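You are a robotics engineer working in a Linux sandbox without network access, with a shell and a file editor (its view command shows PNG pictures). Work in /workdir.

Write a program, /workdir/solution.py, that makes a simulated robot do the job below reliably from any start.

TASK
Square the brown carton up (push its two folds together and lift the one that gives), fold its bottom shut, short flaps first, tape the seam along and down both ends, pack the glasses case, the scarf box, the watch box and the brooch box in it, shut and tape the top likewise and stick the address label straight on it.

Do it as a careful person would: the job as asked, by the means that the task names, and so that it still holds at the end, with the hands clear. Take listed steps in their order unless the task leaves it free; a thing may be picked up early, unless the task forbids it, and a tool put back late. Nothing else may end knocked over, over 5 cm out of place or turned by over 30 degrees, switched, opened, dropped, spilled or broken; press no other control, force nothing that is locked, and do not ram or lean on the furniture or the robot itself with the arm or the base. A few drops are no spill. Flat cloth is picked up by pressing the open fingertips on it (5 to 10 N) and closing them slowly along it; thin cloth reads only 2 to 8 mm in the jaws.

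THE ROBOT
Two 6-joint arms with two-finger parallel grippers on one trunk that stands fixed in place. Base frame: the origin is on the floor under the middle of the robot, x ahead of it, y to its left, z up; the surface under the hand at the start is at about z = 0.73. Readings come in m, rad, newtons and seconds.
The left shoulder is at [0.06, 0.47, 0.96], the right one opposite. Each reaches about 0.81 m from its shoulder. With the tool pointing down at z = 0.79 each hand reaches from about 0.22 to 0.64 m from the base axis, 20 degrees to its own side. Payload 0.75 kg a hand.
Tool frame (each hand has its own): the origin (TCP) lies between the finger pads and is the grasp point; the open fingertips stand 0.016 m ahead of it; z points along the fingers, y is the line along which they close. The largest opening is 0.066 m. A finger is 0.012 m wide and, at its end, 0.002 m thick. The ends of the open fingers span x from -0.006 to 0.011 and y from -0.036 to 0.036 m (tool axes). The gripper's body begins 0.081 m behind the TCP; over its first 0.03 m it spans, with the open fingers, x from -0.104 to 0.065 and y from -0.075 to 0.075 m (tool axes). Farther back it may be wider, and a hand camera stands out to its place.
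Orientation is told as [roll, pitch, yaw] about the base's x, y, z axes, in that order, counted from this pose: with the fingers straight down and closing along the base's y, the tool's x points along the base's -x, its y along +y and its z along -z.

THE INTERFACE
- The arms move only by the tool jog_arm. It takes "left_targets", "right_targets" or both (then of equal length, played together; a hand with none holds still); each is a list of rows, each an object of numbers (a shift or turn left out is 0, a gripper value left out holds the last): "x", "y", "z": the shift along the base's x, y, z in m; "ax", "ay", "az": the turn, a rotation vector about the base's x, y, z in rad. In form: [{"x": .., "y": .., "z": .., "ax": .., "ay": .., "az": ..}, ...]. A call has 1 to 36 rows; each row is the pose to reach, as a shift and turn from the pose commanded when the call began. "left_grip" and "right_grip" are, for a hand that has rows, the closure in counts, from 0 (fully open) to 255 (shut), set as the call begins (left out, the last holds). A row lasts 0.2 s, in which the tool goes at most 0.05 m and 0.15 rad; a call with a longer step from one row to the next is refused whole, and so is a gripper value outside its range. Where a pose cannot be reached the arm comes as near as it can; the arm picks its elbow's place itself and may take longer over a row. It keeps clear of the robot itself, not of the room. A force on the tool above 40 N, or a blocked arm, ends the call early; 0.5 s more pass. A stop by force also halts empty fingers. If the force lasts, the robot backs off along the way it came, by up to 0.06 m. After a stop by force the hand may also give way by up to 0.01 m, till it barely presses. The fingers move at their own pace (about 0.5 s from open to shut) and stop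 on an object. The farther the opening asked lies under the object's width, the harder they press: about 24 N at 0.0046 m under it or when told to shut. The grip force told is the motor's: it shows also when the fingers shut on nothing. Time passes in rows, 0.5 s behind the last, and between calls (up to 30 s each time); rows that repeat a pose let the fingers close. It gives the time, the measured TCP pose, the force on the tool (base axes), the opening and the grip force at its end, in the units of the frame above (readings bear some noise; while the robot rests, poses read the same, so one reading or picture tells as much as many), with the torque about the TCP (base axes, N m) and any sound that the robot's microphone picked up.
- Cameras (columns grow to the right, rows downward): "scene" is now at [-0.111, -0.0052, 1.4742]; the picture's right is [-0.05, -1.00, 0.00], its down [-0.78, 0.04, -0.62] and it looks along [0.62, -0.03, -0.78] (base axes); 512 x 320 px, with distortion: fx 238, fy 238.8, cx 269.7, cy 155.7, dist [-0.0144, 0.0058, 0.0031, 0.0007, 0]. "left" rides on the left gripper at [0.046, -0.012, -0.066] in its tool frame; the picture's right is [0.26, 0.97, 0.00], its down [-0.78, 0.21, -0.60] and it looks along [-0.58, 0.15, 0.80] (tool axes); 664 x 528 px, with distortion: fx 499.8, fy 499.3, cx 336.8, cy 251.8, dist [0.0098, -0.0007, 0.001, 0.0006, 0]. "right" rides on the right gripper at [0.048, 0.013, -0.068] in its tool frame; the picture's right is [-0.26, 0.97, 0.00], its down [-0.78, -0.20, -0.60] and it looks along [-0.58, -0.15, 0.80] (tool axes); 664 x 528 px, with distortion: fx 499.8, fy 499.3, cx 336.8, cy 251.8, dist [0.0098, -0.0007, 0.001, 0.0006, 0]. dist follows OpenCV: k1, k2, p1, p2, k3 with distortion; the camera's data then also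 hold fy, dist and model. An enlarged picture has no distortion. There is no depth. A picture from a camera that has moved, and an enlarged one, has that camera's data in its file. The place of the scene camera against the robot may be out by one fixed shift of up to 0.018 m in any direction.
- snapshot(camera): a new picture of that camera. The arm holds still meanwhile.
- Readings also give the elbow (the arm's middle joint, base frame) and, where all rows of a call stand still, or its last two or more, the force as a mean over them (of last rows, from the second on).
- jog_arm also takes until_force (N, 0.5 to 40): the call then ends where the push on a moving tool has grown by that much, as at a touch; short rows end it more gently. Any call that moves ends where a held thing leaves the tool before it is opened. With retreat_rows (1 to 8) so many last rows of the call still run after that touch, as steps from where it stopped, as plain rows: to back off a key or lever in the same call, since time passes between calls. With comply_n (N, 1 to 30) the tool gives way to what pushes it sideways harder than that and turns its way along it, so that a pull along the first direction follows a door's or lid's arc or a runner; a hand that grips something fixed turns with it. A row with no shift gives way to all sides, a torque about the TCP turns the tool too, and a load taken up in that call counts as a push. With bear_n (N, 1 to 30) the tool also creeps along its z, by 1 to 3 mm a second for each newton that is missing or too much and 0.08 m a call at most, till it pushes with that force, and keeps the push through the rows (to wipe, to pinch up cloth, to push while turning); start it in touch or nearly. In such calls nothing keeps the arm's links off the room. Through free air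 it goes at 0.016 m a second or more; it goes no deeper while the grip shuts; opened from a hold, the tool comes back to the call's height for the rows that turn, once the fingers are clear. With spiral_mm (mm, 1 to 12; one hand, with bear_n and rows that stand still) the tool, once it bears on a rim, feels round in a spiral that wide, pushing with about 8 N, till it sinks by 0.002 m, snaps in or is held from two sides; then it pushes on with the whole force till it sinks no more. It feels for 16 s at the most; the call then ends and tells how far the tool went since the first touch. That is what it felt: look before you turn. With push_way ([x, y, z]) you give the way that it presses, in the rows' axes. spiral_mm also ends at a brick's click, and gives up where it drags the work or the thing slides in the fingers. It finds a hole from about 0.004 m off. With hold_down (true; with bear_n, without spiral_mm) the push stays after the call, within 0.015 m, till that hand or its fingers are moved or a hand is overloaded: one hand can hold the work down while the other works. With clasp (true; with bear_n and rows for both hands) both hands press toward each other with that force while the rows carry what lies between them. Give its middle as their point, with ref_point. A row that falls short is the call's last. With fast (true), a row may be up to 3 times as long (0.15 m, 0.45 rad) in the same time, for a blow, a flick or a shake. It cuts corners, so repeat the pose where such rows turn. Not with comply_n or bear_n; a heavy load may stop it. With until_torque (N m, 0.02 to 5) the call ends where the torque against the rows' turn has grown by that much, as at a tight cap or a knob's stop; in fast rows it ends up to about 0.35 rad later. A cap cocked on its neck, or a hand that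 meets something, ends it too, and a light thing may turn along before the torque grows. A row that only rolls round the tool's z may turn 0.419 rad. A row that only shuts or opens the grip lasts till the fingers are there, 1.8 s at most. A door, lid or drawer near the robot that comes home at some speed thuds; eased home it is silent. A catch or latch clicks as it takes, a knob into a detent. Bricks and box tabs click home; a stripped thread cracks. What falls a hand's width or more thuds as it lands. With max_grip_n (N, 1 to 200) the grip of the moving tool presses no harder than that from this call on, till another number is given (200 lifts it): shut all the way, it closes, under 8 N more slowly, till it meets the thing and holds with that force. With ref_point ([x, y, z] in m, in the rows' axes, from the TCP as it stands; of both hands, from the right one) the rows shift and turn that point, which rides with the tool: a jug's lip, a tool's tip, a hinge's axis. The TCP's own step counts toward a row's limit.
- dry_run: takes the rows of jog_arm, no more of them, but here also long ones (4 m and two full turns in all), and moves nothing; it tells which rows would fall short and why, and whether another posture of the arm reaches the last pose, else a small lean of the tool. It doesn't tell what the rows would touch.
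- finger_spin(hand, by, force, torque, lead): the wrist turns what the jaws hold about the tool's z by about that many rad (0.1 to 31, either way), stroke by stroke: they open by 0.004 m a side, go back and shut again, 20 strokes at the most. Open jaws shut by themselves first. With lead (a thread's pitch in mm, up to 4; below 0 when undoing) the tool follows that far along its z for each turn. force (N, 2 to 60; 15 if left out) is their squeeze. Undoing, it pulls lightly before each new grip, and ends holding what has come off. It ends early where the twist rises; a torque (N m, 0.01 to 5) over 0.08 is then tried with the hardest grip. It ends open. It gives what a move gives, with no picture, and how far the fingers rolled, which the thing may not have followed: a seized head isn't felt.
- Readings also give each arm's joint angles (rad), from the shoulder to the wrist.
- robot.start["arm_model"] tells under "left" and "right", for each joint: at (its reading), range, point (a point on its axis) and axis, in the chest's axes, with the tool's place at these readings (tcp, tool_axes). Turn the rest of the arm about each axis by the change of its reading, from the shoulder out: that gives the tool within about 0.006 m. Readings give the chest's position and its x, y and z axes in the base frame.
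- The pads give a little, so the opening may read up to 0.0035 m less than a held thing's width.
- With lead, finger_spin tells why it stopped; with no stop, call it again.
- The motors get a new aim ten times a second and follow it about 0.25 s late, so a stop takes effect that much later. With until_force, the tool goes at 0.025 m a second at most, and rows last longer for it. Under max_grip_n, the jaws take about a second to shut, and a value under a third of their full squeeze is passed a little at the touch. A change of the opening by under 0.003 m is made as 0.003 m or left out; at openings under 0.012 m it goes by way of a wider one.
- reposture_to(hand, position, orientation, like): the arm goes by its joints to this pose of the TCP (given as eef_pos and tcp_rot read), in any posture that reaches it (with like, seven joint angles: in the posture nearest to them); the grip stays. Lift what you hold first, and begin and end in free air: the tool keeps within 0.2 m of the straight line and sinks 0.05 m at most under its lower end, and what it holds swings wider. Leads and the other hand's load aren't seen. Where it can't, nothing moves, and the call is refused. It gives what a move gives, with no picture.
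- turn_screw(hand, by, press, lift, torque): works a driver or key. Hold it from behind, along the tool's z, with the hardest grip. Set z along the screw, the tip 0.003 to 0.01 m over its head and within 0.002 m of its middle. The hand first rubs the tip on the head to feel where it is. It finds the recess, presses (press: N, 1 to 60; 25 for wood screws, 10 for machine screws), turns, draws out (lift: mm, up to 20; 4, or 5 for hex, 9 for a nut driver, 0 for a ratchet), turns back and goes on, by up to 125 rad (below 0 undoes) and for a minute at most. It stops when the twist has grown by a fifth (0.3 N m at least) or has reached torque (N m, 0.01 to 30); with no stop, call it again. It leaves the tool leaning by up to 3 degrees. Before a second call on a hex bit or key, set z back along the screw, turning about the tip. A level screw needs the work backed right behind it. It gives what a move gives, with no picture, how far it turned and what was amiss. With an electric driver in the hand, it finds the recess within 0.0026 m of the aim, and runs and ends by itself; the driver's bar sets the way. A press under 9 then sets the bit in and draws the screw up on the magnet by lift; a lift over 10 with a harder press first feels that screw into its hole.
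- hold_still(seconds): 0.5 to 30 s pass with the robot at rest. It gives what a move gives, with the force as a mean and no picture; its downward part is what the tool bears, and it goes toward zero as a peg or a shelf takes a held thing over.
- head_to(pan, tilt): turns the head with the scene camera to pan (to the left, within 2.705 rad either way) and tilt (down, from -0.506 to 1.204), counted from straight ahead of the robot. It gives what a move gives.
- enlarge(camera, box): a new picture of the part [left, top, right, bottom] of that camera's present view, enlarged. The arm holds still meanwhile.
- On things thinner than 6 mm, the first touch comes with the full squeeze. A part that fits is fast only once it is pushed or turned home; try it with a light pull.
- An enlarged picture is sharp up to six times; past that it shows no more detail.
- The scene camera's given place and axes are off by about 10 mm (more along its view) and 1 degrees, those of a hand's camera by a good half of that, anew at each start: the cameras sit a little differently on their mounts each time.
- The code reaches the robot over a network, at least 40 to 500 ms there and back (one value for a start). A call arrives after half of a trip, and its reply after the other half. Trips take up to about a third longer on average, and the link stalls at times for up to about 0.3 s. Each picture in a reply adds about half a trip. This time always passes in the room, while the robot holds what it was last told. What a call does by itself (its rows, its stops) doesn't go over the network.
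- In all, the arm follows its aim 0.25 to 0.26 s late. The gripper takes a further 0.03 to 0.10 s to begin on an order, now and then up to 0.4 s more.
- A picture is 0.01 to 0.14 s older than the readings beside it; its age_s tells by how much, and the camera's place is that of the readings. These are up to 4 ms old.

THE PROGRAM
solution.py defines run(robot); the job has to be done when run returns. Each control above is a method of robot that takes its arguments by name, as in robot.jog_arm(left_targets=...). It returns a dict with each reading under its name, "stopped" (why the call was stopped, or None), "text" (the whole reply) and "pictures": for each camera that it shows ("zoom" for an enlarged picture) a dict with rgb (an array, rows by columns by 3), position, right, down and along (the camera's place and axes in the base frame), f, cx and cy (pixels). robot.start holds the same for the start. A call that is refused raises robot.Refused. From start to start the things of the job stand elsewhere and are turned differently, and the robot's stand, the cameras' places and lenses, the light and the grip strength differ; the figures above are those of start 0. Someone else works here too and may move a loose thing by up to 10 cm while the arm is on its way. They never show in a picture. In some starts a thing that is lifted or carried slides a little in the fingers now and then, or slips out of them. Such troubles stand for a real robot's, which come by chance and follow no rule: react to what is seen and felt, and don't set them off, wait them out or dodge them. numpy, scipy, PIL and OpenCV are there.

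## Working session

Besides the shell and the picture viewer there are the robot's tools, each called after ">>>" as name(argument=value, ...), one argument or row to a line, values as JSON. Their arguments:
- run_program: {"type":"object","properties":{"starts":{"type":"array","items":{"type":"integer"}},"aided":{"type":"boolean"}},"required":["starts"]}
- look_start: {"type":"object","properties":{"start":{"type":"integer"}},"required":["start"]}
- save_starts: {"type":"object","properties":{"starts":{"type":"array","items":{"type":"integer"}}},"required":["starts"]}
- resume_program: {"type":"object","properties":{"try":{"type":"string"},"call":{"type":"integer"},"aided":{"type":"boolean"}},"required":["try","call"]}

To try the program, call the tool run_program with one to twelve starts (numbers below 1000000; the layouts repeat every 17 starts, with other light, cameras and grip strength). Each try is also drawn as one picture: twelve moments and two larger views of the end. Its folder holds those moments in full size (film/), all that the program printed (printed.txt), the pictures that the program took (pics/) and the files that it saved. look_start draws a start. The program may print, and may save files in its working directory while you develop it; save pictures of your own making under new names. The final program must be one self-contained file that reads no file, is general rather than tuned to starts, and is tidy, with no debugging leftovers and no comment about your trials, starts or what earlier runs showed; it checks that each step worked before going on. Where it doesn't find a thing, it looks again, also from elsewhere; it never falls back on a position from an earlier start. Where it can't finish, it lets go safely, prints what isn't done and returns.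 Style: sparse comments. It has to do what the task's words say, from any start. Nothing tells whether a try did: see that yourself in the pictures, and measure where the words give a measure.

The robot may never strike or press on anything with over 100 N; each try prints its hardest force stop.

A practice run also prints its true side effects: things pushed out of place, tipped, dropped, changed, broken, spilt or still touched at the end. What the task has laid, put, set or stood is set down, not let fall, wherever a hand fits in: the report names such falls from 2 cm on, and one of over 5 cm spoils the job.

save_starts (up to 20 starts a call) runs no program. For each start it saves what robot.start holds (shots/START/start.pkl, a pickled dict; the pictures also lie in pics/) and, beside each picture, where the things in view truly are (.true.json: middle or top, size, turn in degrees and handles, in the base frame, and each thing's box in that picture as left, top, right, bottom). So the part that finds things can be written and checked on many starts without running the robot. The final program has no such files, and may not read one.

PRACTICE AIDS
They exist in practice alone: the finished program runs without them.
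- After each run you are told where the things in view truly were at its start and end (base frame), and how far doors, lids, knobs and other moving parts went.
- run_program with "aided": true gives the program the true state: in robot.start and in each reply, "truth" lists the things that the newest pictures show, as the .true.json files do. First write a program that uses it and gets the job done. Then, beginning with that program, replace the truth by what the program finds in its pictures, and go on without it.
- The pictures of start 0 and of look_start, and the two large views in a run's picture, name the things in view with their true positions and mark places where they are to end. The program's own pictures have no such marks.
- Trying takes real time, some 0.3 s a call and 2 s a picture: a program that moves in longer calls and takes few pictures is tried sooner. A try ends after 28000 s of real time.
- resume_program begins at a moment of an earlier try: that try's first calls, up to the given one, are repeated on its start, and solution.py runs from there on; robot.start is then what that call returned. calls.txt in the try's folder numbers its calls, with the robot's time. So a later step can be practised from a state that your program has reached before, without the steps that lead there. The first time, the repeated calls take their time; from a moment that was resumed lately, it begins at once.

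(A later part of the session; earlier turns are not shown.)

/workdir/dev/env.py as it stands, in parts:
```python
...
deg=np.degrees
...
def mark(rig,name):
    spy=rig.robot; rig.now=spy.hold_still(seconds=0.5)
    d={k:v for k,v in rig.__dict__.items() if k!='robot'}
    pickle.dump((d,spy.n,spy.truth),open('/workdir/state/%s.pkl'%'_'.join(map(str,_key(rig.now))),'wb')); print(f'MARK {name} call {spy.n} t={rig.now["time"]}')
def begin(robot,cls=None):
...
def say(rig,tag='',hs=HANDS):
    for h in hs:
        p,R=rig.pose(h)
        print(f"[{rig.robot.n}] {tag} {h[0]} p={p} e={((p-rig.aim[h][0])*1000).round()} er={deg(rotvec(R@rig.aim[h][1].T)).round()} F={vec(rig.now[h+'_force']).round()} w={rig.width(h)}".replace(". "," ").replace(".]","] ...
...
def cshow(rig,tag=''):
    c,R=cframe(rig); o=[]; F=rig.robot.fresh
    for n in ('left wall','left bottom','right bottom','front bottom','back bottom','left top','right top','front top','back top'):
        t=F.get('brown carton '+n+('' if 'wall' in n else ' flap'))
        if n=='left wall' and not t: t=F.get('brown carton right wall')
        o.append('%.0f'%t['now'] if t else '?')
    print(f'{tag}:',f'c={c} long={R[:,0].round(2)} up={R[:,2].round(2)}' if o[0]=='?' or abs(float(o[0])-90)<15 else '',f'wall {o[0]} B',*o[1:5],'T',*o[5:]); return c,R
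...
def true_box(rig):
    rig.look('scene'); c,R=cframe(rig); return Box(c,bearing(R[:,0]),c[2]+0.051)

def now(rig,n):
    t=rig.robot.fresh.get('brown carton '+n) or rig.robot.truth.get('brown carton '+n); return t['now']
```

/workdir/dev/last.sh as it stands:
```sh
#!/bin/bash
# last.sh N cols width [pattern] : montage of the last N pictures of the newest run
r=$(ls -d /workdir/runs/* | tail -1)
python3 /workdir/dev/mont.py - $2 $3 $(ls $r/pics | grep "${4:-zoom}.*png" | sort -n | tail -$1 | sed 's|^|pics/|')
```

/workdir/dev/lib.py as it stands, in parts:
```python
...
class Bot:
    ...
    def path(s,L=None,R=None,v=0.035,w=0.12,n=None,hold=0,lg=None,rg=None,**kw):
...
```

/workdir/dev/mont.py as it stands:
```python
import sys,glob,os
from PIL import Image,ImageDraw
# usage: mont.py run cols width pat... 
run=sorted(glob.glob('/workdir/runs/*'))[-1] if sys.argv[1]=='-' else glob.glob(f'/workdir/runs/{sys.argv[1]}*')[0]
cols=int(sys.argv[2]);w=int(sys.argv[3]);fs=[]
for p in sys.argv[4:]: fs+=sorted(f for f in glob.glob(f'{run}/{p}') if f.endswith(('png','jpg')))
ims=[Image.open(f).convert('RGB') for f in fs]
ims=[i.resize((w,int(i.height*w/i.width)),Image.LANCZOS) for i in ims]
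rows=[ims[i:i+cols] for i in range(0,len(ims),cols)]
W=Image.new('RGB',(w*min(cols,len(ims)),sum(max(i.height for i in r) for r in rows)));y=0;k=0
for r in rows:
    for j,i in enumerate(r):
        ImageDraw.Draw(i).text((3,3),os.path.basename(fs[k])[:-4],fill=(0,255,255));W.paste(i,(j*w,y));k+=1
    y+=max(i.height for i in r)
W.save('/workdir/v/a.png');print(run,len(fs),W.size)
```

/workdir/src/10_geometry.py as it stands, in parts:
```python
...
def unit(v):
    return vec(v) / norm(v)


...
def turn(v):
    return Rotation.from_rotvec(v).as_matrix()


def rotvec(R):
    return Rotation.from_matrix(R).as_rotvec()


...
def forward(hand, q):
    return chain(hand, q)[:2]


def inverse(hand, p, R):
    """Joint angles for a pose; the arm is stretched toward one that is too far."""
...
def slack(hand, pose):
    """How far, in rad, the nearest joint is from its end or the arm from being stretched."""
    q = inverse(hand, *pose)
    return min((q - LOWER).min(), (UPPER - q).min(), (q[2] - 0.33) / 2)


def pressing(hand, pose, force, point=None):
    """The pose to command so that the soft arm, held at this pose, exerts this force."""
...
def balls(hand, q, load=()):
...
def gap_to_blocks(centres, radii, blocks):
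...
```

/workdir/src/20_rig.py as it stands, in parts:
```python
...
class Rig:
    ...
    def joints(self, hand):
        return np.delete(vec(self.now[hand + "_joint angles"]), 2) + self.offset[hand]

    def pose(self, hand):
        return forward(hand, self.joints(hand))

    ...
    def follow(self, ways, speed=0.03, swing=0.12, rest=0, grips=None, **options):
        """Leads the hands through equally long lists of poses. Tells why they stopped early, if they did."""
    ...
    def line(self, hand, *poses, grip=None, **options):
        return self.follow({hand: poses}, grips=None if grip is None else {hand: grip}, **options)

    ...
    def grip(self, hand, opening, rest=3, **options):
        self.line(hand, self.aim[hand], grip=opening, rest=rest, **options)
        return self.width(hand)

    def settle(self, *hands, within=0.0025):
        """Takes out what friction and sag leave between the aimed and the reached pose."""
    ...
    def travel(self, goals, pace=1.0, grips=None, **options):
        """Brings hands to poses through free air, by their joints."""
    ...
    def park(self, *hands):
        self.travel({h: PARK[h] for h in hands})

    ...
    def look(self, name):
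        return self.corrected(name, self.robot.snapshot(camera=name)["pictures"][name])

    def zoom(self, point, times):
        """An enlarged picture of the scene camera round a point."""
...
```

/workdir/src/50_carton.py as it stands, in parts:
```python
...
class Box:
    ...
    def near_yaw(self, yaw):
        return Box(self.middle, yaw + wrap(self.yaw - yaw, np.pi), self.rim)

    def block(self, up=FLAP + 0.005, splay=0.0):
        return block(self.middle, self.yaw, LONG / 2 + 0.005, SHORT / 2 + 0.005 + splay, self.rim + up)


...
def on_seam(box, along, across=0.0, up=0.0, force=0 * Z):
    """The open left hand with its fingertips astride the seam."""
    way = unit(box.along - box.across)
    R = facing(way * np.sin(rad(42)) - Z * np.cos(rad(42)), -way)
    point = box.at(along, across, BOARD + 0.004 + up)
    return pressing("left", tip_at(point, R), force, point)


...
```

>>> resume_program(
  try="029_start1",
  call=122,
  aided=true,
)

```text
start 1: the program ran to its end; ended at 369 s after 16 calls; force stops 0; side effects: carton back bottom is still touched; carton front bottom is still touched; picture: runs/030_start1/film.png
truly, at the start (base frame, m): brown carton middle [0.437, -0.145, 0.732], turned -90.0 degrees; glasses case middle [0.403, 0.105, 0.748], turned -89.0 degrees; brown carton inside top [0.392, -0.145, 0.818], turned -90.0 degrees; scarf box middle [0.487, 0.105, 0.745], turned -92.0 degrees; watch box middle [0.303, 0.233, 0.75], turned -132.0 degrees; brooch box middle [0.282, 0.145, 0.744], turned -100.0 degrees; address label middle [0.6, 0.115, 0.805], turned -90.0 degrees; brown carton back bottom flap middle [0.343, -0.315, 0.742], turned to 0.0 degrees (shut 90.0, open 0.0); brown carton back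 wall middle [0.437, -0.315, 0.742], turned to 178.0 degrees (shut 90.0, open 0.0); brown carton front bottom flap middle [0.343, -0.145, 0.732], turned to 0.0 degrees (shut 90.0, open 0.0); brown carton left bottom flap middle [0.347, -0.11, 0.739], turned to 0.0 degrees (shut 90.0, open 0.0); brown carton left wall middle [0.437, -0.11, 0.739], turned to 2.0 degrees (shut 90.0, open 0.0); brown carton back top flap middle [0.531, -0.315, 0.742], turned to 0.0 degrees (shut 90.0, open 0.0); brown carton front top flap middle [0.531, -0.145, 0.732], turned to 0.0 degrees (shut 90.0, open 0.0); brown carton left top flap middle [0.527, -0.11, 0.739], turned to 0.0 degrees (shut 90.0, open 0.0); red tape gun middle [0.451, -0.566, 0.759], turned 10.0 degrees
truly, at the end (base frame, m): brown carton middle [0.409, -0.252, 0.866], turned -14.0 degrees; glasses case middle [0.403, 0.105, 0.748], turned -89.0 degrees; scarf box middle [0.487, 0.105, 0.745], turned -92.0 degrees; watch box middle [0.303, 0.233, 0.75], turned -132.0 degrees; brooch box middle [0.282, 0.145, 0.744], turned -100.0 degrees; address label middle [0.6, 0.115, 0.805], turned -90.0 degrees; brown carton back bottom flap middle [0.446, -0.126, 0.926], turned to 78.3 degrees (shut 90.0, open 0.0); brown carton left bottom flap middle [0.356, -0.15, 0.913], turned to 89.7 degrees (shut 90.0, open 0.0); brown carton front bottom flap middle [0.42, -0.21, 0.921], turned to 83.9 degrees (shut 90.0, open 0.0); brown carton back wall middle [0.457, -0.085, 0.866], turned to 91.8 degrees (shut 90.0, open 0.0); brown carton left wall middle [0.315, -0.138, 0.866], turned to 88.2 degrees (shut 90.0, open 0.0); brown carton right bottom flap middle [0.51, -0.187, 0.913], turned to 90.3 degrees (shut 90.0, open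 0.0); brown carton left top flap middle [0.315, -0.138, 0.776], turned to -0.0 degrees (shut 90.0, open 0.0); brown carton back top flap middle [0.457, -0.086, 0.773], turned to 2.1 degrees (shut 90.0, open 0.0); brown carton front top flap middle [0.41, -0.247, 0.773], turned to 6.3 degrees (shut 90.0, open 0.0); brown carton right top flap middle [0.551, -0.198, 0.776], turned to 0.0 degrees (shut 90.0, open 0.0)
truly, parts that move: brown carton back bottom flap turns from 90 (shut) to 0 (open) degrees: 0 at the start, 0 to 78.3 on the way, 78.3 at the end; brown carton back wall turns from 90 (shut) to 0 (open) degrees: 178 at the start, 88.4 to 178 on the way, 91.8 at the end; brown carton front bottom flap turns from 90 (shut) to 0 (open) degrees: 0 at the start, -2.6 to 83.9 on the way, 83.9 at the end; brown carton left bottom flap turns from 90 (shut) to 0 (open) degrees: 0 at the start, 0 to 147.9 on the way, 89.7 at the end; brown carton left wall turns from 90 (shut) to 0 (open) degrees: 2 at the start, 2 to 91.6 on the way, 88.2 at the end; brown carton back top flap turns from 90 (shut) to 0 (open) degrees: 0 at the start, 0 to 2.1 on the way, 2.1 at the end; brown carton front top flap turns from 90 (shut) to 0 (open) degrees: 0 at the start, 0 to 7.2 on the way, 6.3 at the end; brown carton left top flap turns from 90 (shut) to 0 (open) degrees: 0 at the start, 0 to 0 on the way, -0 at the end
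resumed, mismatch 0.4
half: c=[ 0.434 -0.158  0.866] long=[-0.97  0.25  0.  ] up=[-0.  0. -1.] wall 88 B 90 90 40 37 T ? ? 2 0
[131] l p=[ 0.413 -0.077 0.989] e=[19 16 8] er=[-0 -1 2] F=[-3 12 0] w=0.0653
[131] r p=[ 0.39 -0.203 0.981] e=[ 4 -10 -1] er=[-0 0 -1] F=[-4 -7 2] w=0.066
folded: c=[ 0.431 -0.166  0.866] long=[-0.97  0.24  0.  ] up=[-0. -0. -1.] wall 89 B 90 90 73 61 T -0 ? 7 ?
[133] l p=[ 0.403 -0.097 0.964] e=[ 6 4 21] er=[-2 -1 1] F=[-1 4 6] w=0.0658
[133] r p=[ 0.387 -0.207 0.944] e=[ 5 6 15] er=[ 2 -1 -2] F=[ 2 3 10] w=0.0659
astride: c=[ 0.433 -0.169  0.866] long=[-0.97  0.26  0.  ] up=[-0. -0. -1.] wall 88 B 90 90 83 76 T -0 ? 7 ?
[135] l p=[ 0.396 -0.139 0.945] e=[ 7 -2 34] er=[-3 -3 -1] F=[ 4 -3 11] w=0.066
[135] r p=[ 0.386 -0.211 0.936] e=[3 2 7] er=[ 1 -1 -1] F=[ 1 -0 3] w=0.066
held: c=[ 0.433 -0.169  0.866] long=[-0.97  0.26  0.  ] up=[ 0.  0. -1.] wall 88 B 90 90 84 78 T -0 ? ? 2
[137] l p=[ 0.396 -0.139 0.944] e=[ 7 -1 33] er=[-3 -3 -1] F=[ 2 -3 11] w=0.066
[137] r p=[ 0.374 -0.281 1.013] e=[ 4 1 -0] er=[ 0 0 -1] F=[3 1 0] w=0.066
MARK held call 138 t=368.9
```

```bash
cd /workdir; dev/last.sh 4 4 400
```

```text
/workdir/runs/030_start1 4 (1600, 250)
```

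View /workdir/v/a.png

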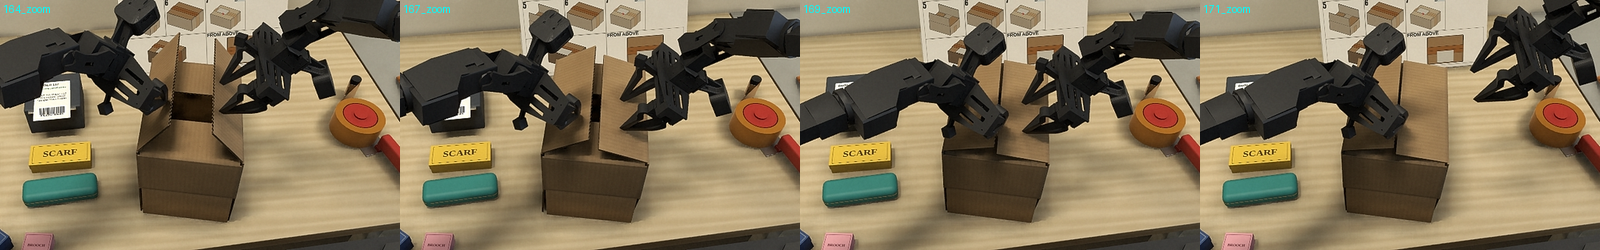

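```bash
cd /workdir; cat > src/60_tape.py <<'E'


# Taping. The gun's axes: u from handle to roller, v toward the roll, w along the roller; its origin is in the roller.

ROLLER = 0.0125
GUN_GRIP = vec(-0.192, 0.043, -0.011)
GUN_BALLS = vec((0, 0, 0, 0.03), (-0.05, 0.02, 0, 0.03), (-0.108, 0.06, 0, 0.06), (-0.2, 0.043, 0, 0.022), (-0.275, 0.043, 0, 0.022))


def hold_gun(rig, origin, axes):
    rig.gun = origin, axes
    rig.load["right"] = [np.c_[origin + GUN_BALLS[:, :3] @ axes.T, GUN_BALLS[:, 3]]]


def gun_at(rig, origin, axes, force=0 * Z):
    R = axes @ rig.gun[1].T
    return pressing("right", (origin - R @ rig.gun[0], R), force, origin)


def fetch_gun(rig, origin, yaw):
    axes = rz(yaw)
    p, R = origin + axes @ GUN_GRIP, axes @ DOWN
    rig.go("right", (p + Z * 0.09, R), grip=0.055)
    rig.line("right", (p + Z * 0.012, R), speed=0.02)
    rig.settle("right")
    rig.line("right", (p, R), speed=0.01)
    rig.grip("right", 0, max_grip_n=200)
    hold_gun(rig, R.T @ (origin - p), R.T @ axes)
    rig.line("right", (p + Z * 0.05, R), (p + Z * 0.14, turn(axes[:, 0] * rad(25)) @ R))


def rolling(rig, box, along, up, pitch, force=0 * Z):
    """The roller's axis across the seam, the gun's nose down by pitch."""
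    u = box.along * np.cos(rad(pitch)) - Z * np.sin(rad(pitch))
    return gun_at(rig, box.at(along, 0, up), np.c_[u, np.cross(-box.across, u), -box.across], force)
E
cat >> dev/env.py <<'E'
def true_gun(rig):
    g=rig.robot.truth['red tape gun']; a=rad(g['yaw']); return vec(g['handles'][0])+rz(a)@vec(0.228,-0.043,0),a
def true_hold(rig):
    g=rig.robot.fresh['red tape gun']; p,M=rig.pose('right'); c=vec(g['centre']); hd=vec(g['handles'][0])
    d=unit(M.T@(c-hd)); a0=np.arctan2(0.017,0.0934)
    G=ry(np.arctan2(d[2],-d[0]))@DOWN@rz(np.arcsin(d[1])-a0)
    return M.T@(hd-p)+G@vec(0.228,-0.043,0),G
def gshow(rig,box,tag=''):
    if 'red tape gun' not in rig.robot.fresh: print('  gun unseen'); return
    o,G=true_hold(rig); p,R=rig.pose('right'); B=np.c_[box.along,box.across,Z]; r=B.T@(p+R@o-box.at(0,0)); W=B.T@R@G
    print(f'   gun {tag} roller {(r*1000).round()} pitch {deg(np.arctan2(-W[2,0],W[0,0])):.0f} w {W[:,2].round(2)} inhand {(o*1000).round()} {deg(rotvec(G@DOWN)).round(1)}')
E
cat > /tmp/t.py <<'E'
import sys; sys.path.insert(0,'/workdir/dev')
from env import *
class R: load={}
rig=R(); hold_gun(rig,vec(-.194,-.043,.025),ry(rad(14))@DOWN)
for c,yaw in (((.433,-.169),-15),((.42,-.15),-12),((.42,-.15),0),((.40,-.15),-20)):
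  box=Box(c,rad(yaw),.917); print(c,yaw)
  for s,up,p in ((.16,-.05,105),(.136,-.05,105),(.136,.016,100),(.06,.016,85),(-.06,.016,60),(-.12,.016,45),(-.136,-.05,45),(-.136,-.05,75)):
    P=rolling(rig,box,s,up,p); print(' ',s,up,p,round(slack('right',P),2),inverse('right',*P),P[0])
E
python3 /tmp/t.py
```

```text
(0.433, -0.169) -15
  0.16 -0.05 105 0.04 [0.114 1.046 0.419 1.293 1.295 2.022] [ 0.682 -0.212  1.044]
  0.136 -0.05 105 0.22 [0.13  0.86  0.778 1.344 1.237 1.85 ] [ 0.659 -0.206  1.044]
  0.136 0.016 100 0.2 [0.144 0.752 0.732 1.285 1.243 1.93 ] [ 0.644 -0.202  1.117]
  0.06 0.016 85 0.6 [0.273 0.24  1.528 1.407 0.988 1.403] [ 0.522 -0.169  1.13 ]
  -0.06 0.016 60 0.3 [ 0.739 -0.282  2.193  1.796  0.447  0.685] [ 0.323 -0.116  1.123]
  -0.12 0.016 45 0.12 [ 1.211 -0.378  2.381 -2.856  0.271 -1.063] [ 0.22  -0.088  1.101]
  -0.136 -0.05 45 0.19 [ 1.285 -0.23   2.516 -2.859  0.559 -1.016] [ 0.204 -0.084  1.035]
  -0.136 -0.05 75 0.37 [ 0.784 -0.223  2.33   2.084  0.519  0.61 ] [ 0.299 -0.11   1.066]
(0.42, -0.15) -12
  0.16 -0.05 105 -0.02 [0.166 1.112 0.288 1.276 1.315 2.086] [ 0.671 -0.18   1.044]
  0.136 -0.05 105 0.21 [0.181 0.88  0.741 1.339 1.242 1.868] [ 0.648 -0.175  1.044]
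  0.136 0.016 100 0.18 [0.195 0.773 0.693 1.279 1.249 1.947] [ 0.632 -0.172  1.117]
  0.06 0.016 85 0.59 [0.323 0.25  1.513 1.404 0.991 1.407] [ 0.509 -0.146  1.13 ]
  -0.06 0.016 60 0.31 [ 0.782 -0.275  2.186  1.791  0.456  0.688] [ 0.307 -0.103  1.123]
  -0.12 0.016 45 0.12 [ 1.249 -0.375  2.379 -2.908  0.268 -1.015] [ 0.203 -0.081  1.101]
  -0.136 -0.05 45 0.17 [ 1.323 -0.228  2.514 -2.886  0.556 -0.995] [ 0.187 -0.077  1.035]
  -0.136 -0.05 75 0.38 [ 0.826 -0.216  2.323  2.072  0.527  0.618] [ 0.283 -0.098  1.066]
(0.42, -0.15) 0
  0.16 -0.05 105 -0.07 [0.234 1.175 0.196 1.304 1.457 2.076] [ 0.625 -0.138  1.034]
  0.136 -0.05 105 -0.07 [0.243 1.167 0.196 1.301 1.45  2.085] [ 0.623 -0.133  1.038]
  0.136 0.016 100 -0.07 [0.251 1.046 0.196 1.275 1.458 2.121] [ 0.607 -0.134  1.108]
  0.06 0.016 85 0.49 [0.325 0.387 1.307 1.357 1.206 1.44 ] [ 0.506 -0.127  1.13 ]
  -0.06 0.016 60 0.67 [ 0.603 -0.263  2.175  1.599  0.82   0.762] [ 0.3   -0.127  1.123]
  -0.12 0.016 45 0.3 [ 0.984 -0.525  2.487  2.011  0.452  0.213] [ 0.193 -0.127  1.101]
  -0.136 -0.05 45 0.45 [ 1.062 -0.398  2.658  2.529  0.596 -0.333] [ 0.177 -0.127  1.035]
  -0.136 -0.05 75 0.71 [ 0.633 -0.217  2.324  1.728  0.855  0.793] [ 0.275 -0.127  1.066]
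(0.4, -0.15) -20
  0.16 -0.05 105 0.37 [0.129 0.707 1.062 1.402 1.127 1.73 ] [ 0.644 -0.215  1.044]
  0.136 -0.05 105 0.44 [0.15  0.623 1.212 1.437 1.097 1.66 ] [ 0.622 -0.207  1.044]
  0.136 0.016 100 0.42 [0.169 0.505 1.164 1.35  1.087 1.766] [ 0.607 -0.201  1.117]
  0.06 0.016 85 0.67 [0.351 0.105 1.714 1.467 0.822 1.366] [ 0.488 -0.158  1.13 ]
  -0.06 0.016 60 0.03 [ 0.959 -0.289  2.2    2.317  0.185  0.25 ] [ 0.295 -0.088  1.123]
  -0.12 0.016 45 0.3 [ 1.427 -0.259  2.279 -2.158  0.454 -1.666] [ 0.194 -0.051  1.101]
  -0.136 -0.05 45 0.51 [ 1.489 -0.107  2.388 -2.391  0.665 -1.353] [ 0.179 -0.046  1.035]
  -0.136 -0.05 75 0.18 [ 1.01  -0.218  2.325  2.685  0.329  0.131] [ 0.272 -0.079  1.066]
```

```bash
cd /workdir; cat > dev/step.py <<'E'
from env import *
def run(robot):
    rig=begin(robot); rig.verbose=1
    box=true_box(rig).near_yaw(0); rig.blocks['carton']=box.block(0.01)
    rig.line('left',on_seam(box,-0.025,force=-Z*11),rest=1); rig.note('pressed')
    fetch_gun(rig,*true_gun(rig))
    rig.look('scene'); gshow(rig,box)
    hold_gun(rig,*true_hold(rig))
    rig.go('right',rolling(rig,box,0.12,0.06,95))
    rig.look('scene'); gshow(rig,box); hold_gun(rig,*true_hold(rig)); mark(rig,'gun')
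    def n(tag):
        rig.zoom(vec(0.5,-0.19,0.97),3); cshow(rig,tag); gshow(rig,box); say(rig,'',['right'])
    E=LONG/2+BOARD+ROLLER; T=BOARD+ROLLER; a=box.along
    rig.line('right',rolling(rig,box,E+0.015,0.03,100),rolling(rig,box,E+0.012,-0.045,105)); rig.settle('right'); n('beside')
    rig.line('right',rolling(rig,box,E,-0.045,105,-a*4),speed=0.005,rest=3); n('on wall')
    rig.line('right',rolling(rig,box,E,-0.0,105,-a*4),speed=0.008,rest=1); n('up wall')
    rig.line('right',rolling(rig,box,E-0.004,T-0.004,103,-a*3-Z*3),rolling(rig,box,LONG/2,T,100,-Z*4),rolling(rig,box,0.1,T,95,-Z*5),speed=0.006,rest=1); n('over')
    rig.line('right',rolling(rig,box,0.05,T,85,-Z*5),speed=0.008,rest=1); n('top')
    mark(rig,'half')
E
```

```text
(no output)
```

>>> resume_program(
  try="030_start1",
  call=138,
  aided=true,
)

```text
start 1: the program ran to its end; ended at 414 s after 26 calls; force stops 0; side effects: carton back bottom is still touched; carton front bottom is still touched; tape gun is still touched; picture: runs/031_start1/film.png
truly, at the start (base frame, m): brown carton middle [0.437, -0.145, 0.732], turned -90.0 degrees; glasses case middle [0.403, 0.105, 0.748], turned -89.0 degrees; brown carton inside top [0.392, -0.145, 0.818], turned -90.0 degrees; scarf box middle [0.487, 0.105, 0.745], turned -92.0 degrees; watch box middle [0.303, 0.233, 0.75], turned -132.0 degrees; brooch box middle [0.282, 0.145, 0.744], turned -100.0 degrees; address label middle [0.6, 0.115, 0.805], turned -90.0 degrees; brown carton back bottom flap middle [0.343, -0.315, 0.742], turned to 0.0 degrees (shut 90.0, open 0.0); brown carton back wall middle [0.437, -0.315, 0.742], turned to 178.0 degrees (shut 90.0, open 0.0); brown carton front bottom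 flap middle [0.343, -0.145, 0.732], turned to 0.0 degrees (shut 90.0, open 0.0); brown carton left bottom flap middle [0.347, -0.11, 0.739], turned to 0.0 degrees (shut 90.0, open 0.0); brown carton left wall middle [0.437, -0.11, 0.739], turned to 2.0 degrees (shut 90.0, open 0.0); brown carton back top flap middle [0.531, -0.315, 0.742], turned to 0.0 degrees (shut 90.0, open 0.0); brown carton front top flap middle [0.531, -0.145, 0.732], turned to 0.0 degrees (shut 90.0, open 0.0); brown carton left top flap middle [0.527, -0.11, 0.739], turned to 0.0 degrees (shut 90.0, open 0.0); red tape gun middle [0.451, -0.566, 0.759], turned 10.0 degrees
truly, at the end (base frame, m): brown carton middle [0.408, -0.261, 0.866], turned -14.0 degrees; glasses case middle [0.403, 0.105, 0.748], turned -89.0 degrees; scarf box middle [0.487, 0.105, 0.745], turned -92.0 degrees; watch box middle [0.303, 0.233, 0.75], turned -132.0 degrees; brooch box middle [0.282, 0.145, 0.744], turned -100.0 degrees; address label middle [0.6, 0.115, 0.805], turned -90.0 degrees; brown carton left bottom flap middle [0.356, -0.16, 0.913], turned to 90.1 degrees (shut 90.0, open 0.0); brown carton back bottom flap middle [0.446, -0.137, 0.917], turned to 89.6 degrees (shut 90.0, open 0.0); brown carton front bottom flap middle [0.418, -0.219, 0.917], turned to 89.8 degrees (shut 90.0, open 0.0); red tape gun middle [0.618, -0.222, 1.039], turned -114.0 degrees; brown carton back wall middle [0.457, -0.095, 0.866], turned to 92.3 degrees (shut 90.0, open 0.0); brown carton left wall middle [0.314, -0.147, 0.866], turned to 87.7 degrees (shut 90.0, open 0.0); brown carton right bottom flap middle [0.509, -0.196, 0.913], turned to 90.3 degrees (shut 90.0, open 0.0); brown carton right wall middle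 [0.551, -0.208, 0.866], turned to 87.7 degrees (shut 90.0, open 0.0); brown carton left top flap middle [0.315, -0.147, 0.776], turned to -0.0 degrees (shut 90.0, open 0.0); brown carton back top flap middle [0.458, -0.092, 0.773], turned to -2.3 degrees (shut 90.0, open 0.0)
truly, parts that move: brown carton back bottom flap turns from 90 (shut) to 0 (open) degrees: 0 at the start, 0 to 90.3 on the way, 89.6 at the end; brown carton back wall turns from 90 (shut) to 0 (open) degrees: 178 at the start, 91.2 to 178 on the way, 92.3 at the end; brown carton front bottom flap turns from 90 (shut) to 0 (open) degrees: 0 at the start, -1.3 to 90.3 on the way, 89.8 at the end; brown carton left bottom flap turns from 90 (shut) to 0 (open) degrees: 0 at the start, 0 to 90.1 on the way, 90.1 at the end; brown carton left wall turns from 90 (shut) to 0 (open) degrees: 2 at the start, 2 to 88.8 on the way, 87.7 at the end; brown carton back top flap turns from 90 (shut) to 0 (open) degrees: 0 at the start, -3.1 to 2.1 on the way, -2.3 at the end; brown carton front top flap turns from 90 (shut) to 0 (open) degrees: 0 at the start, 0 to 11.5 on the way, 11.5 at the end; brown carton left top flap turns from 90 (shut) to 0 (open) degrees: 0 at the start, 0 to 0 on the way, -0 at the end
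resumed, mismatch 0.1
pressed: c=[ 0.432 -0.177  0.866] long=[-0.96  0.26  0.  ] up=[-0.    0.01 -1.  ] wall 88 B 90 90 90 90 T -0 ? 12 -3
[141] l p=[ 0.395 -0.148 0.934] e=[-2 -6 38] er=[-4 -2 -0] F=[-5 7 14] w=0.0658
[141] r p=[ 0.373 -0.281 1.013] e=[3 1 0] er=[ 0 0 -0] F=[ 2 1 -1] w=0.066
   gun  roller [ 229. -350. -144.] pitch 37 w [ 0.65 -0.1   0.75] inhand [-174.  -45.   88.] [ 0.  32.   0.1]
   gun  roller [114.  -4.  44.] pitch 98 w [-0.01 -1.    0.02] inhand [-171.  -43.   87.] [ 0.3 32.3  0.9]
MARK gun call 152 t=394.5
   [153]>> heard: rip, snap
beside: c=[ 0.432 -0.178  0.865] long=[-0.97  0.26  0.  ] up=[ 0.    0.01 -1.  ] wall 88 B 90 90 90 90 T -0 ? ? -3
   gun  roller [133.  -9. -51.] pitch 105 w [ 0.   -1.    0.01] inhand [-171.  -42.   87.] [ 0.1 32.2  0.4]
[155] r p=[ 0.648 -0.215 1.041] e=[-1 -1 -0] er=[-0 0 0] F=[-2 -0 -3] w=0.0198
on wall: c=[ 0.432 -0.178  0.865] long=[-0.97  0.26  0.  ] up=[ 0.    0.01 -1.  ] wall 88 B 90 90 90 90 T -0 ? ? -3
   gun  roller [130.   1. -51.] pitch 102 w [ 0.03 -1.   -0.  ] inhand [-173.  -32.   88.] [-0.7 32.2 -2.5]
[157] r p=[ 0.64 -0.204 1.045] e=[ 6 -11 -1] er=[-1 -3 -0] F=[ 1 -1 -4] w=0.0198
   [158]>> heard: rip
up wall: c=[ 0.432 -0.178  0.865] long=[-0.97  0.26  0.  ] up=[ 0.    0.01 -1.  ] wall 88 B 90 90 90 90 T -0 ? ? -3
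   gun  roller [130.  -5. -36.] pitch 100 w [ 0.05 -1.   -0.01] inhand [-174.  -29.   90.] [-1.  32.6 -3.4]
[159] r p=[ 0.633 -0.207 1.064] e=[ 13 -12 -22] er=[-1 -3 1] F=[ 6 -1 -7] w=0.0199
over: c=[ 0.432 -0.178  0.865] long=[-0.97  0.26  0.  ] up=[ 0.    0.01 -1.  ] wall 88 B 90 90 90 90 T -0 ? ? -3
   gun  roller [129. -18.  -2.] pitch 94 w [ 0.07 -0.99  0.08] inhand [-174.  -30.   89.] [-0.8 32.6 -2.8]
[161] r p=[ 0.61 -0.197 1.103] e=[19 -2 -2] er=[-1 4 4] F=[ 4 1 -2] w=0.0197
   [162]>> stopped in row 12 (right hand): the arm was blocked; the commanded pose is now the measured one
top: c=[ 0.432 -0.178  0.866] long=[-0.97  0.26 -0.  ] up=[ 0.  0. -1.] wall 88 B 90 90 90 90 T -0 ? ? -2
   gun  roller [130. -25.  -9.] pitch 91 w [ 0.12 -0.99  0.11] inhand [-173.  -29.   92.] [-0.9 33.3 -3. ]
[163] r p=[ 0.603 -0.195 1.096] e=[-3 1 19] er=[ 1 -2 1] F=[ 6 1 -0] w=0.0197
MARK half call 164 t=414.0
```

```bash
cd /workdir; dev/last.sh 6 3 530
```

```text
/workdir/runs/031_start1 6 (1590, 662)
```

View /workdir/v/a.png

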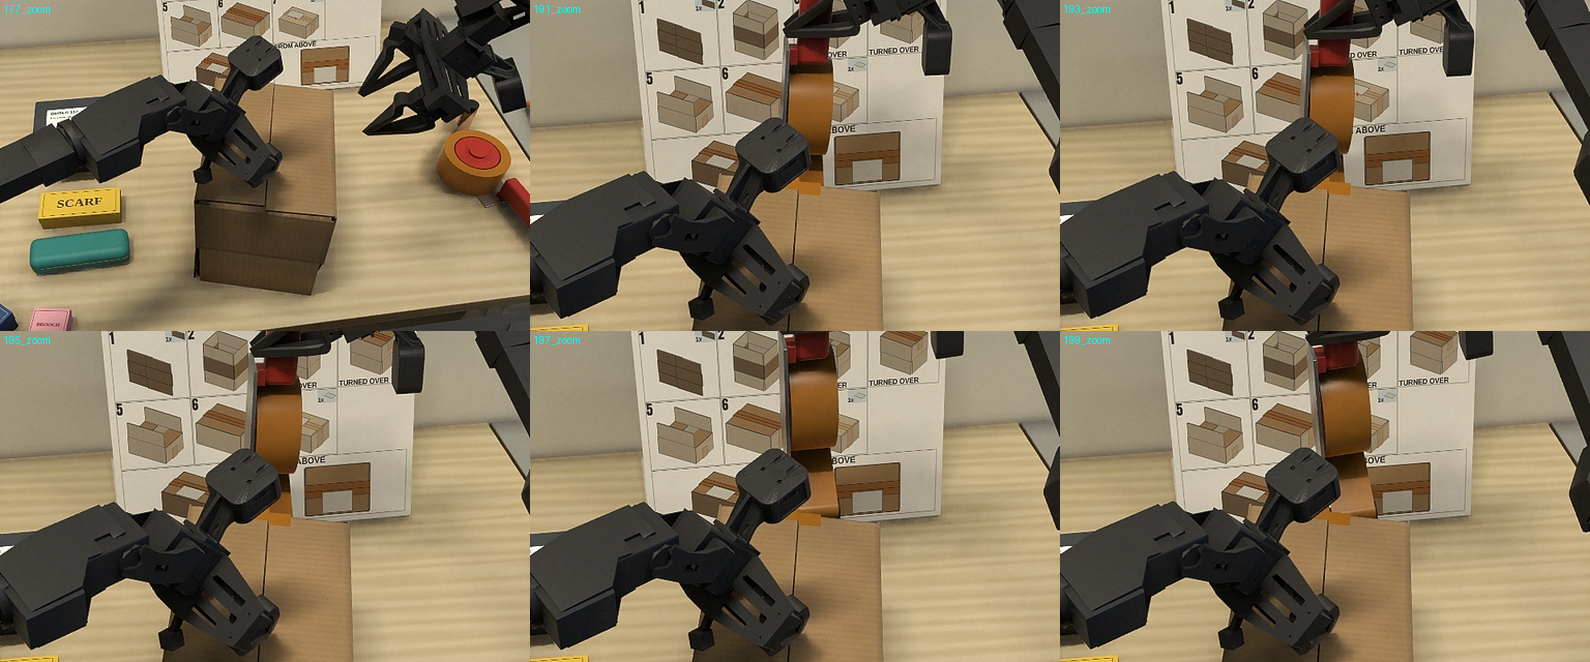

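```bash
cd /workdir
cat > dev/step.py <<'E'
from env import *
def run(robot):
    rig=Rig(robot); rng=np.random.default_rng(1); D=[]
    rig.park(*HANDS)
    for k in range(14):
        goals={}
        for h in HANDS:
            while True:
                p=vec(rng.uniform(.25,.62),SIDE[h]*rng.uniform(.14,.5),rng.uniform(.98,1.12)); R=turn(rng.normal(0,.6,3))@DOWN
                q=inverse(h,p,R)
                if slack(h,(p,R))>.2 and gap_to_blocks(*balls(h,q),list(rig.blocks.values()))[0]>.07 and (SIDE[h]*balls(h,q)[0][0,:,1]).min()>.09: break
            goals[h]=(p,R)
        rig.travel(goals)
        for j in range(5):
            prev={h:(inverse(h,*rig.sent[h]),rig.joints(h)) for h in HANDS}
            size=(.06,.06,.06,.02,.01)[j]
            why=rig.follow({h:[forward(h,prev[h][0]+size*rng.choice([-1,1],6)*vec(1,1,1,2,2,2))] for h in HANDS},speed=(.03,.01)[k%2],rest=1)
            for h in HANDS:
                if not why: D.append((h,size,k%2,*prev[h],inverse(h,*rig.sent[h]),rig.joints(h),vec(rig.now[h+'_force'])))
    pickle.dump(D,open('fric.pkl','wb'))
E
```

```text
(no output)
```

>>> run_program(
  starts=[1,22],
  aided=true,
)

```text
start 1: the program ran to its end; ended at 183 s after 90 calls; force stops 0; side effects: none; picture: runs/032_start1/film.png
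truly, at the start (base frame, m): brown carton middle [0.437, -0.145, 0.732], turned -90.0 degrees; glasses case middle [0.403, 0.105, 0.748], turned -89.0 degrees; brown carton inside top [0.392, -0.145, 0.818], turned -90.0 degrees; scarf box middle [0.487, 0.105, 0.745], turned -92.0 degrees; watch box middle [0.303, 0.233, 0.75], turned -132.0 degrees; brooch box middle [0.282, 0.145, 0.744], turned -100.0 degrees; address label middle [0.6, 0.115, 0.805], turned -90.0 degrees; brown carton back bottom flap middle [0.343, -0.315, 0.742], turned to 0.0 degrees (shut 90.0, open 0.0); brown carton back wall middle [0.437, -0.315, 0.742], turned to 178.0 degrees (shut 90.0, open 0.0); brown carton front bottom flap middle [0.343, -0.145, 0.732], turned to 0.0 degrees (shut 90.0, open 0.0); brown carton left bottom flap middle [0.347, -0.11, 0.739], turned to 0.0 degrees (shut 90.0, open 0.0); brown carton left wall middle [0.437, -0.11, 0.739], turned to 2.0 degrees (shut 90.0, open 0.0); brown carton back top flap middle [0.531, -0.315, 0.742], turned to 0.0 degrees (shut 90.0, open 0.0); brown carton front top flap middle [0.531, -0.145, 0.732], turned to 0.0 degrees (shut 90.0, open 0.0); brown carton left top flap middle [0.527, -0.11, 0.739], turned to 0.0 degrees (shut 90.0, open 0.0); red tape gun middle [0.451, -0.566, 0.759], turned 10.0 degrees
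truly, at the end (base frame, m): brown carton middle [0.437, -0.145, 0.732], turned -90.0 degrees; glasses case middle [0.403, 0.105, 0.748], turned -89.0 degrees; brown carton inside top [0.392, -0.145, 0.818], turned -90.0 degrees; scarf box middle [0.487, 0.105, 0.745], turned -92.0 degrees; watch box middle [0.303, 0.233, 0.75], turned -132.0 degrees; brooch box middle [0.282, 0.145, 0.744], turned -100.0 degrees; address label middle [0.6, 0.115, 0.805], turned -90.0 degrees; red tape gun middle [0.451, -0.566, 0.759], turned 10.0 degrees; brown carton right bottom flap middle [0.347, -0.35, 0.735], turned to -0.0 degrees (shut 90.0, open 0.0); phone bridge middle [0.517, 0.295, 0.747], turned -90.0 degrees; brown carton back bottom flap middle [0.343, -0.315, 0.742], turned to 0.0 degrees (shut 90.0, open 0.0); brown carton right wall middle [0.437, -0.35, 0.735], turned to 2.0 degrees (shut 90.0, open 0.0); light bar middle [0.517, 0.359, 0.752], turned 0.0 degrees; brown carton back wall middle [0.437, -0.315, 0.742], turned to 178.0 degrees (shut 90.0, open 0.0); light bar middle [0.517, 0.411, 0.752], turned 0.0 degrees; bar rest middle [0.517, 0.4, 0.736], turned -90.0 degrees
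truly, parts that move: brown carton back bottom flap turns from 90 (shut) to 0 (open) degrees: 0 at the start, 0 to 0 on the way, 0 at the end; brown carton back wall turns from 90 (shut) to 0 (open) degrees: 178 at the start, 178 to 178 on the way, 178 at the end; brown carton front bottom flap turns from 90 (shut) to 0 (open) degrees: 0 at the start, 0 to 0 on the way, 0 at the end; brown carton left bottom flap turns from 90 (shut) to 0 (open) degrees: 0 at the start, 0 to 0 on the way, 0 at the end; brown carton left wall turns from 90 (shut) to 0 (open) degrees: 2 at the start, 2 to 2 on the way, 2 at the end; brown carton back top flap turns from 90 (shut) to 0 (open) degrees: 0 at the start, 0 to 0 on the way, 0 at the end; brown carton front top flap turns from 90 (shut) to 0 (open) degrees: 0 at the start, 0 to 0 on the way, 0 at the end; brown carton left top flap turns from 90 (shut) to 0 (open) degrees: 0 at the start, 0 to 0 on the way, 0 at the end

start 22: the program ran to its end; ended at 176 s after 90 calls; force stops 0; side effects: none; picture: runs/032_start22/film.png
truly, at the start (base frame, m): brown carton middle [0.487, -0.145, 0.732], turned -90.0 degrees; glasses case middle [0.453, 0.105, 0.748], turned -89.0 degrees; brown carton inside top [0.442, -0.145, 0.818], turned -90.0 degrees; scarf box middle [0.537, 0.105, 0.745], turned -92.0 degrees; watch box middle [0.367, 0.055, 0.75], turned -88.0 degrees; brooch box middle [0.369, 0.221, 0.744], turned -39.0 degrees; address label middle [0.65, 0.115, 0.805], turned -90.0 degrees; brown carton left bottom flap middle [0.397, -0.11, 0.739], turned to 0.0 degrees (shut 90.0, open 0.0); brown carton front bottom flap middle [0.393, -0.145, 0.732], turned to 0.0 degrees (shut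 90.0, open 0.0); brown carton back bottom flap middle [0.393, -0.315, 0.742], turned to 0.0 degrees (shut 90.0, open 0.0); brown carton left wall middle [0.487, -0.11, 0.739], turned to 2.0 degrees (shut 90.0, open 0.0); phone bridge middle [0.567, 0.295, 0.747], turned -90.0 degrees; brown carton back wall middle [0.487, -0.315, 0.742], turned to 178.0 degrees (shut 90.0, open 0.0); brown carton left top flap middle [0.577, -0.11, 0.739], turned to 0.0 degrees (shut 90.0, open 0.0); label feeder middle [0.676, 0.115, 0.767], turned -90.0 degrees; brown carton front top flap middle [0.581, -0.145, 0.732], turned to 0.0 degrees (shut 90.0, open 0.0)
truly, at the end (base frame, m): brown carton middle [0.487, -0.145, 0.732], turned -90.0 degrees; glasses case middle [0.453, 0.105, 0.748], turned -89.0 degrees; brown carton inside top [0.442, -0.145, 0.818], turned -90.0 degrees; scarf box middle [0.537, 0.105, 0.745], turned -92.0 degrees; watch box middle [0.367, 0.055, 0.75], turned -88.0 degrees; brooch box middle [0.369, 0.221, 0.744], turned -39.0 degrees; address label middle [0.65, 0.115, 0.805], turned -90.0 degrees; brown carton right bottom flap middle [0.397, -0.35, 0.735], turned to -0.0 degrees (shut 90.0, open 0.0); red tape gun middle [0.501, -0.566, 0.759], turned 10.0 degrees; brown carton back bottom flap middle [0.393, -0.315, 0.742], turned to 0.0 degrees (shut 90.0, open 0.0); phone bridge middle [0.567, 0.295, 0.747], turned -90.0 degrees; light bar middle [0.567, 0.359, 0.752], turned 0.0 degrees; brown carton right wall middle [0.487, -0.35, 0.735], turned to 2.0 degrees (shut 90.0, open 0.0); light bar middle [0.567, 0.411, 0.752], turned 0.0 degrees; brown carton back wall middle [0.487, -0.315, 0.742], turned to 178.0 degrees (shut 90.0, open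 0.0); bar rest middle [0.567, 0.4, 0.736], turned -90.0 degrees
truly, parts that move: brown carton left bottom flap turns from 90 (shut) to 0 (open) degrees: 0 at the start, 0 to 0 on the way, 0 at the end; brown carton front bottom flap turns from 90 (shut) to 0 (open) degrees: 0 at the start, 0 to 0 on the way, 0 at the end; brown carton back bottom flap turns from 90 (shut) to 0 (open) degrees: 0 at the start, 0 to 0 on the way, 0 at the end; brown carton left wall turns from 90 (shut) to 0 (open) degrees: 2 at the start, 2 to 2 on the way, 2 at the end; brown carton back wall turns from 90 (shut) to 0 (open) degrees: 178 at the start, 178 to 178 on the way, 178 at the end; brown carton left top flap turns from 90 (shut) to 0 (open) degrees: 0 at the start, 0 to 0 on the way, 0 at the end; brown carton front top flap turns from 90 (shut) to 0 (open) degrees: 0 at the start, 0 to 0 on the way, 0 at the end; brown carton back top flap turns from 90 (shut) to 0 (open) degrees: 0 at the start, 0 to 0 on the way, 0 at the end
```

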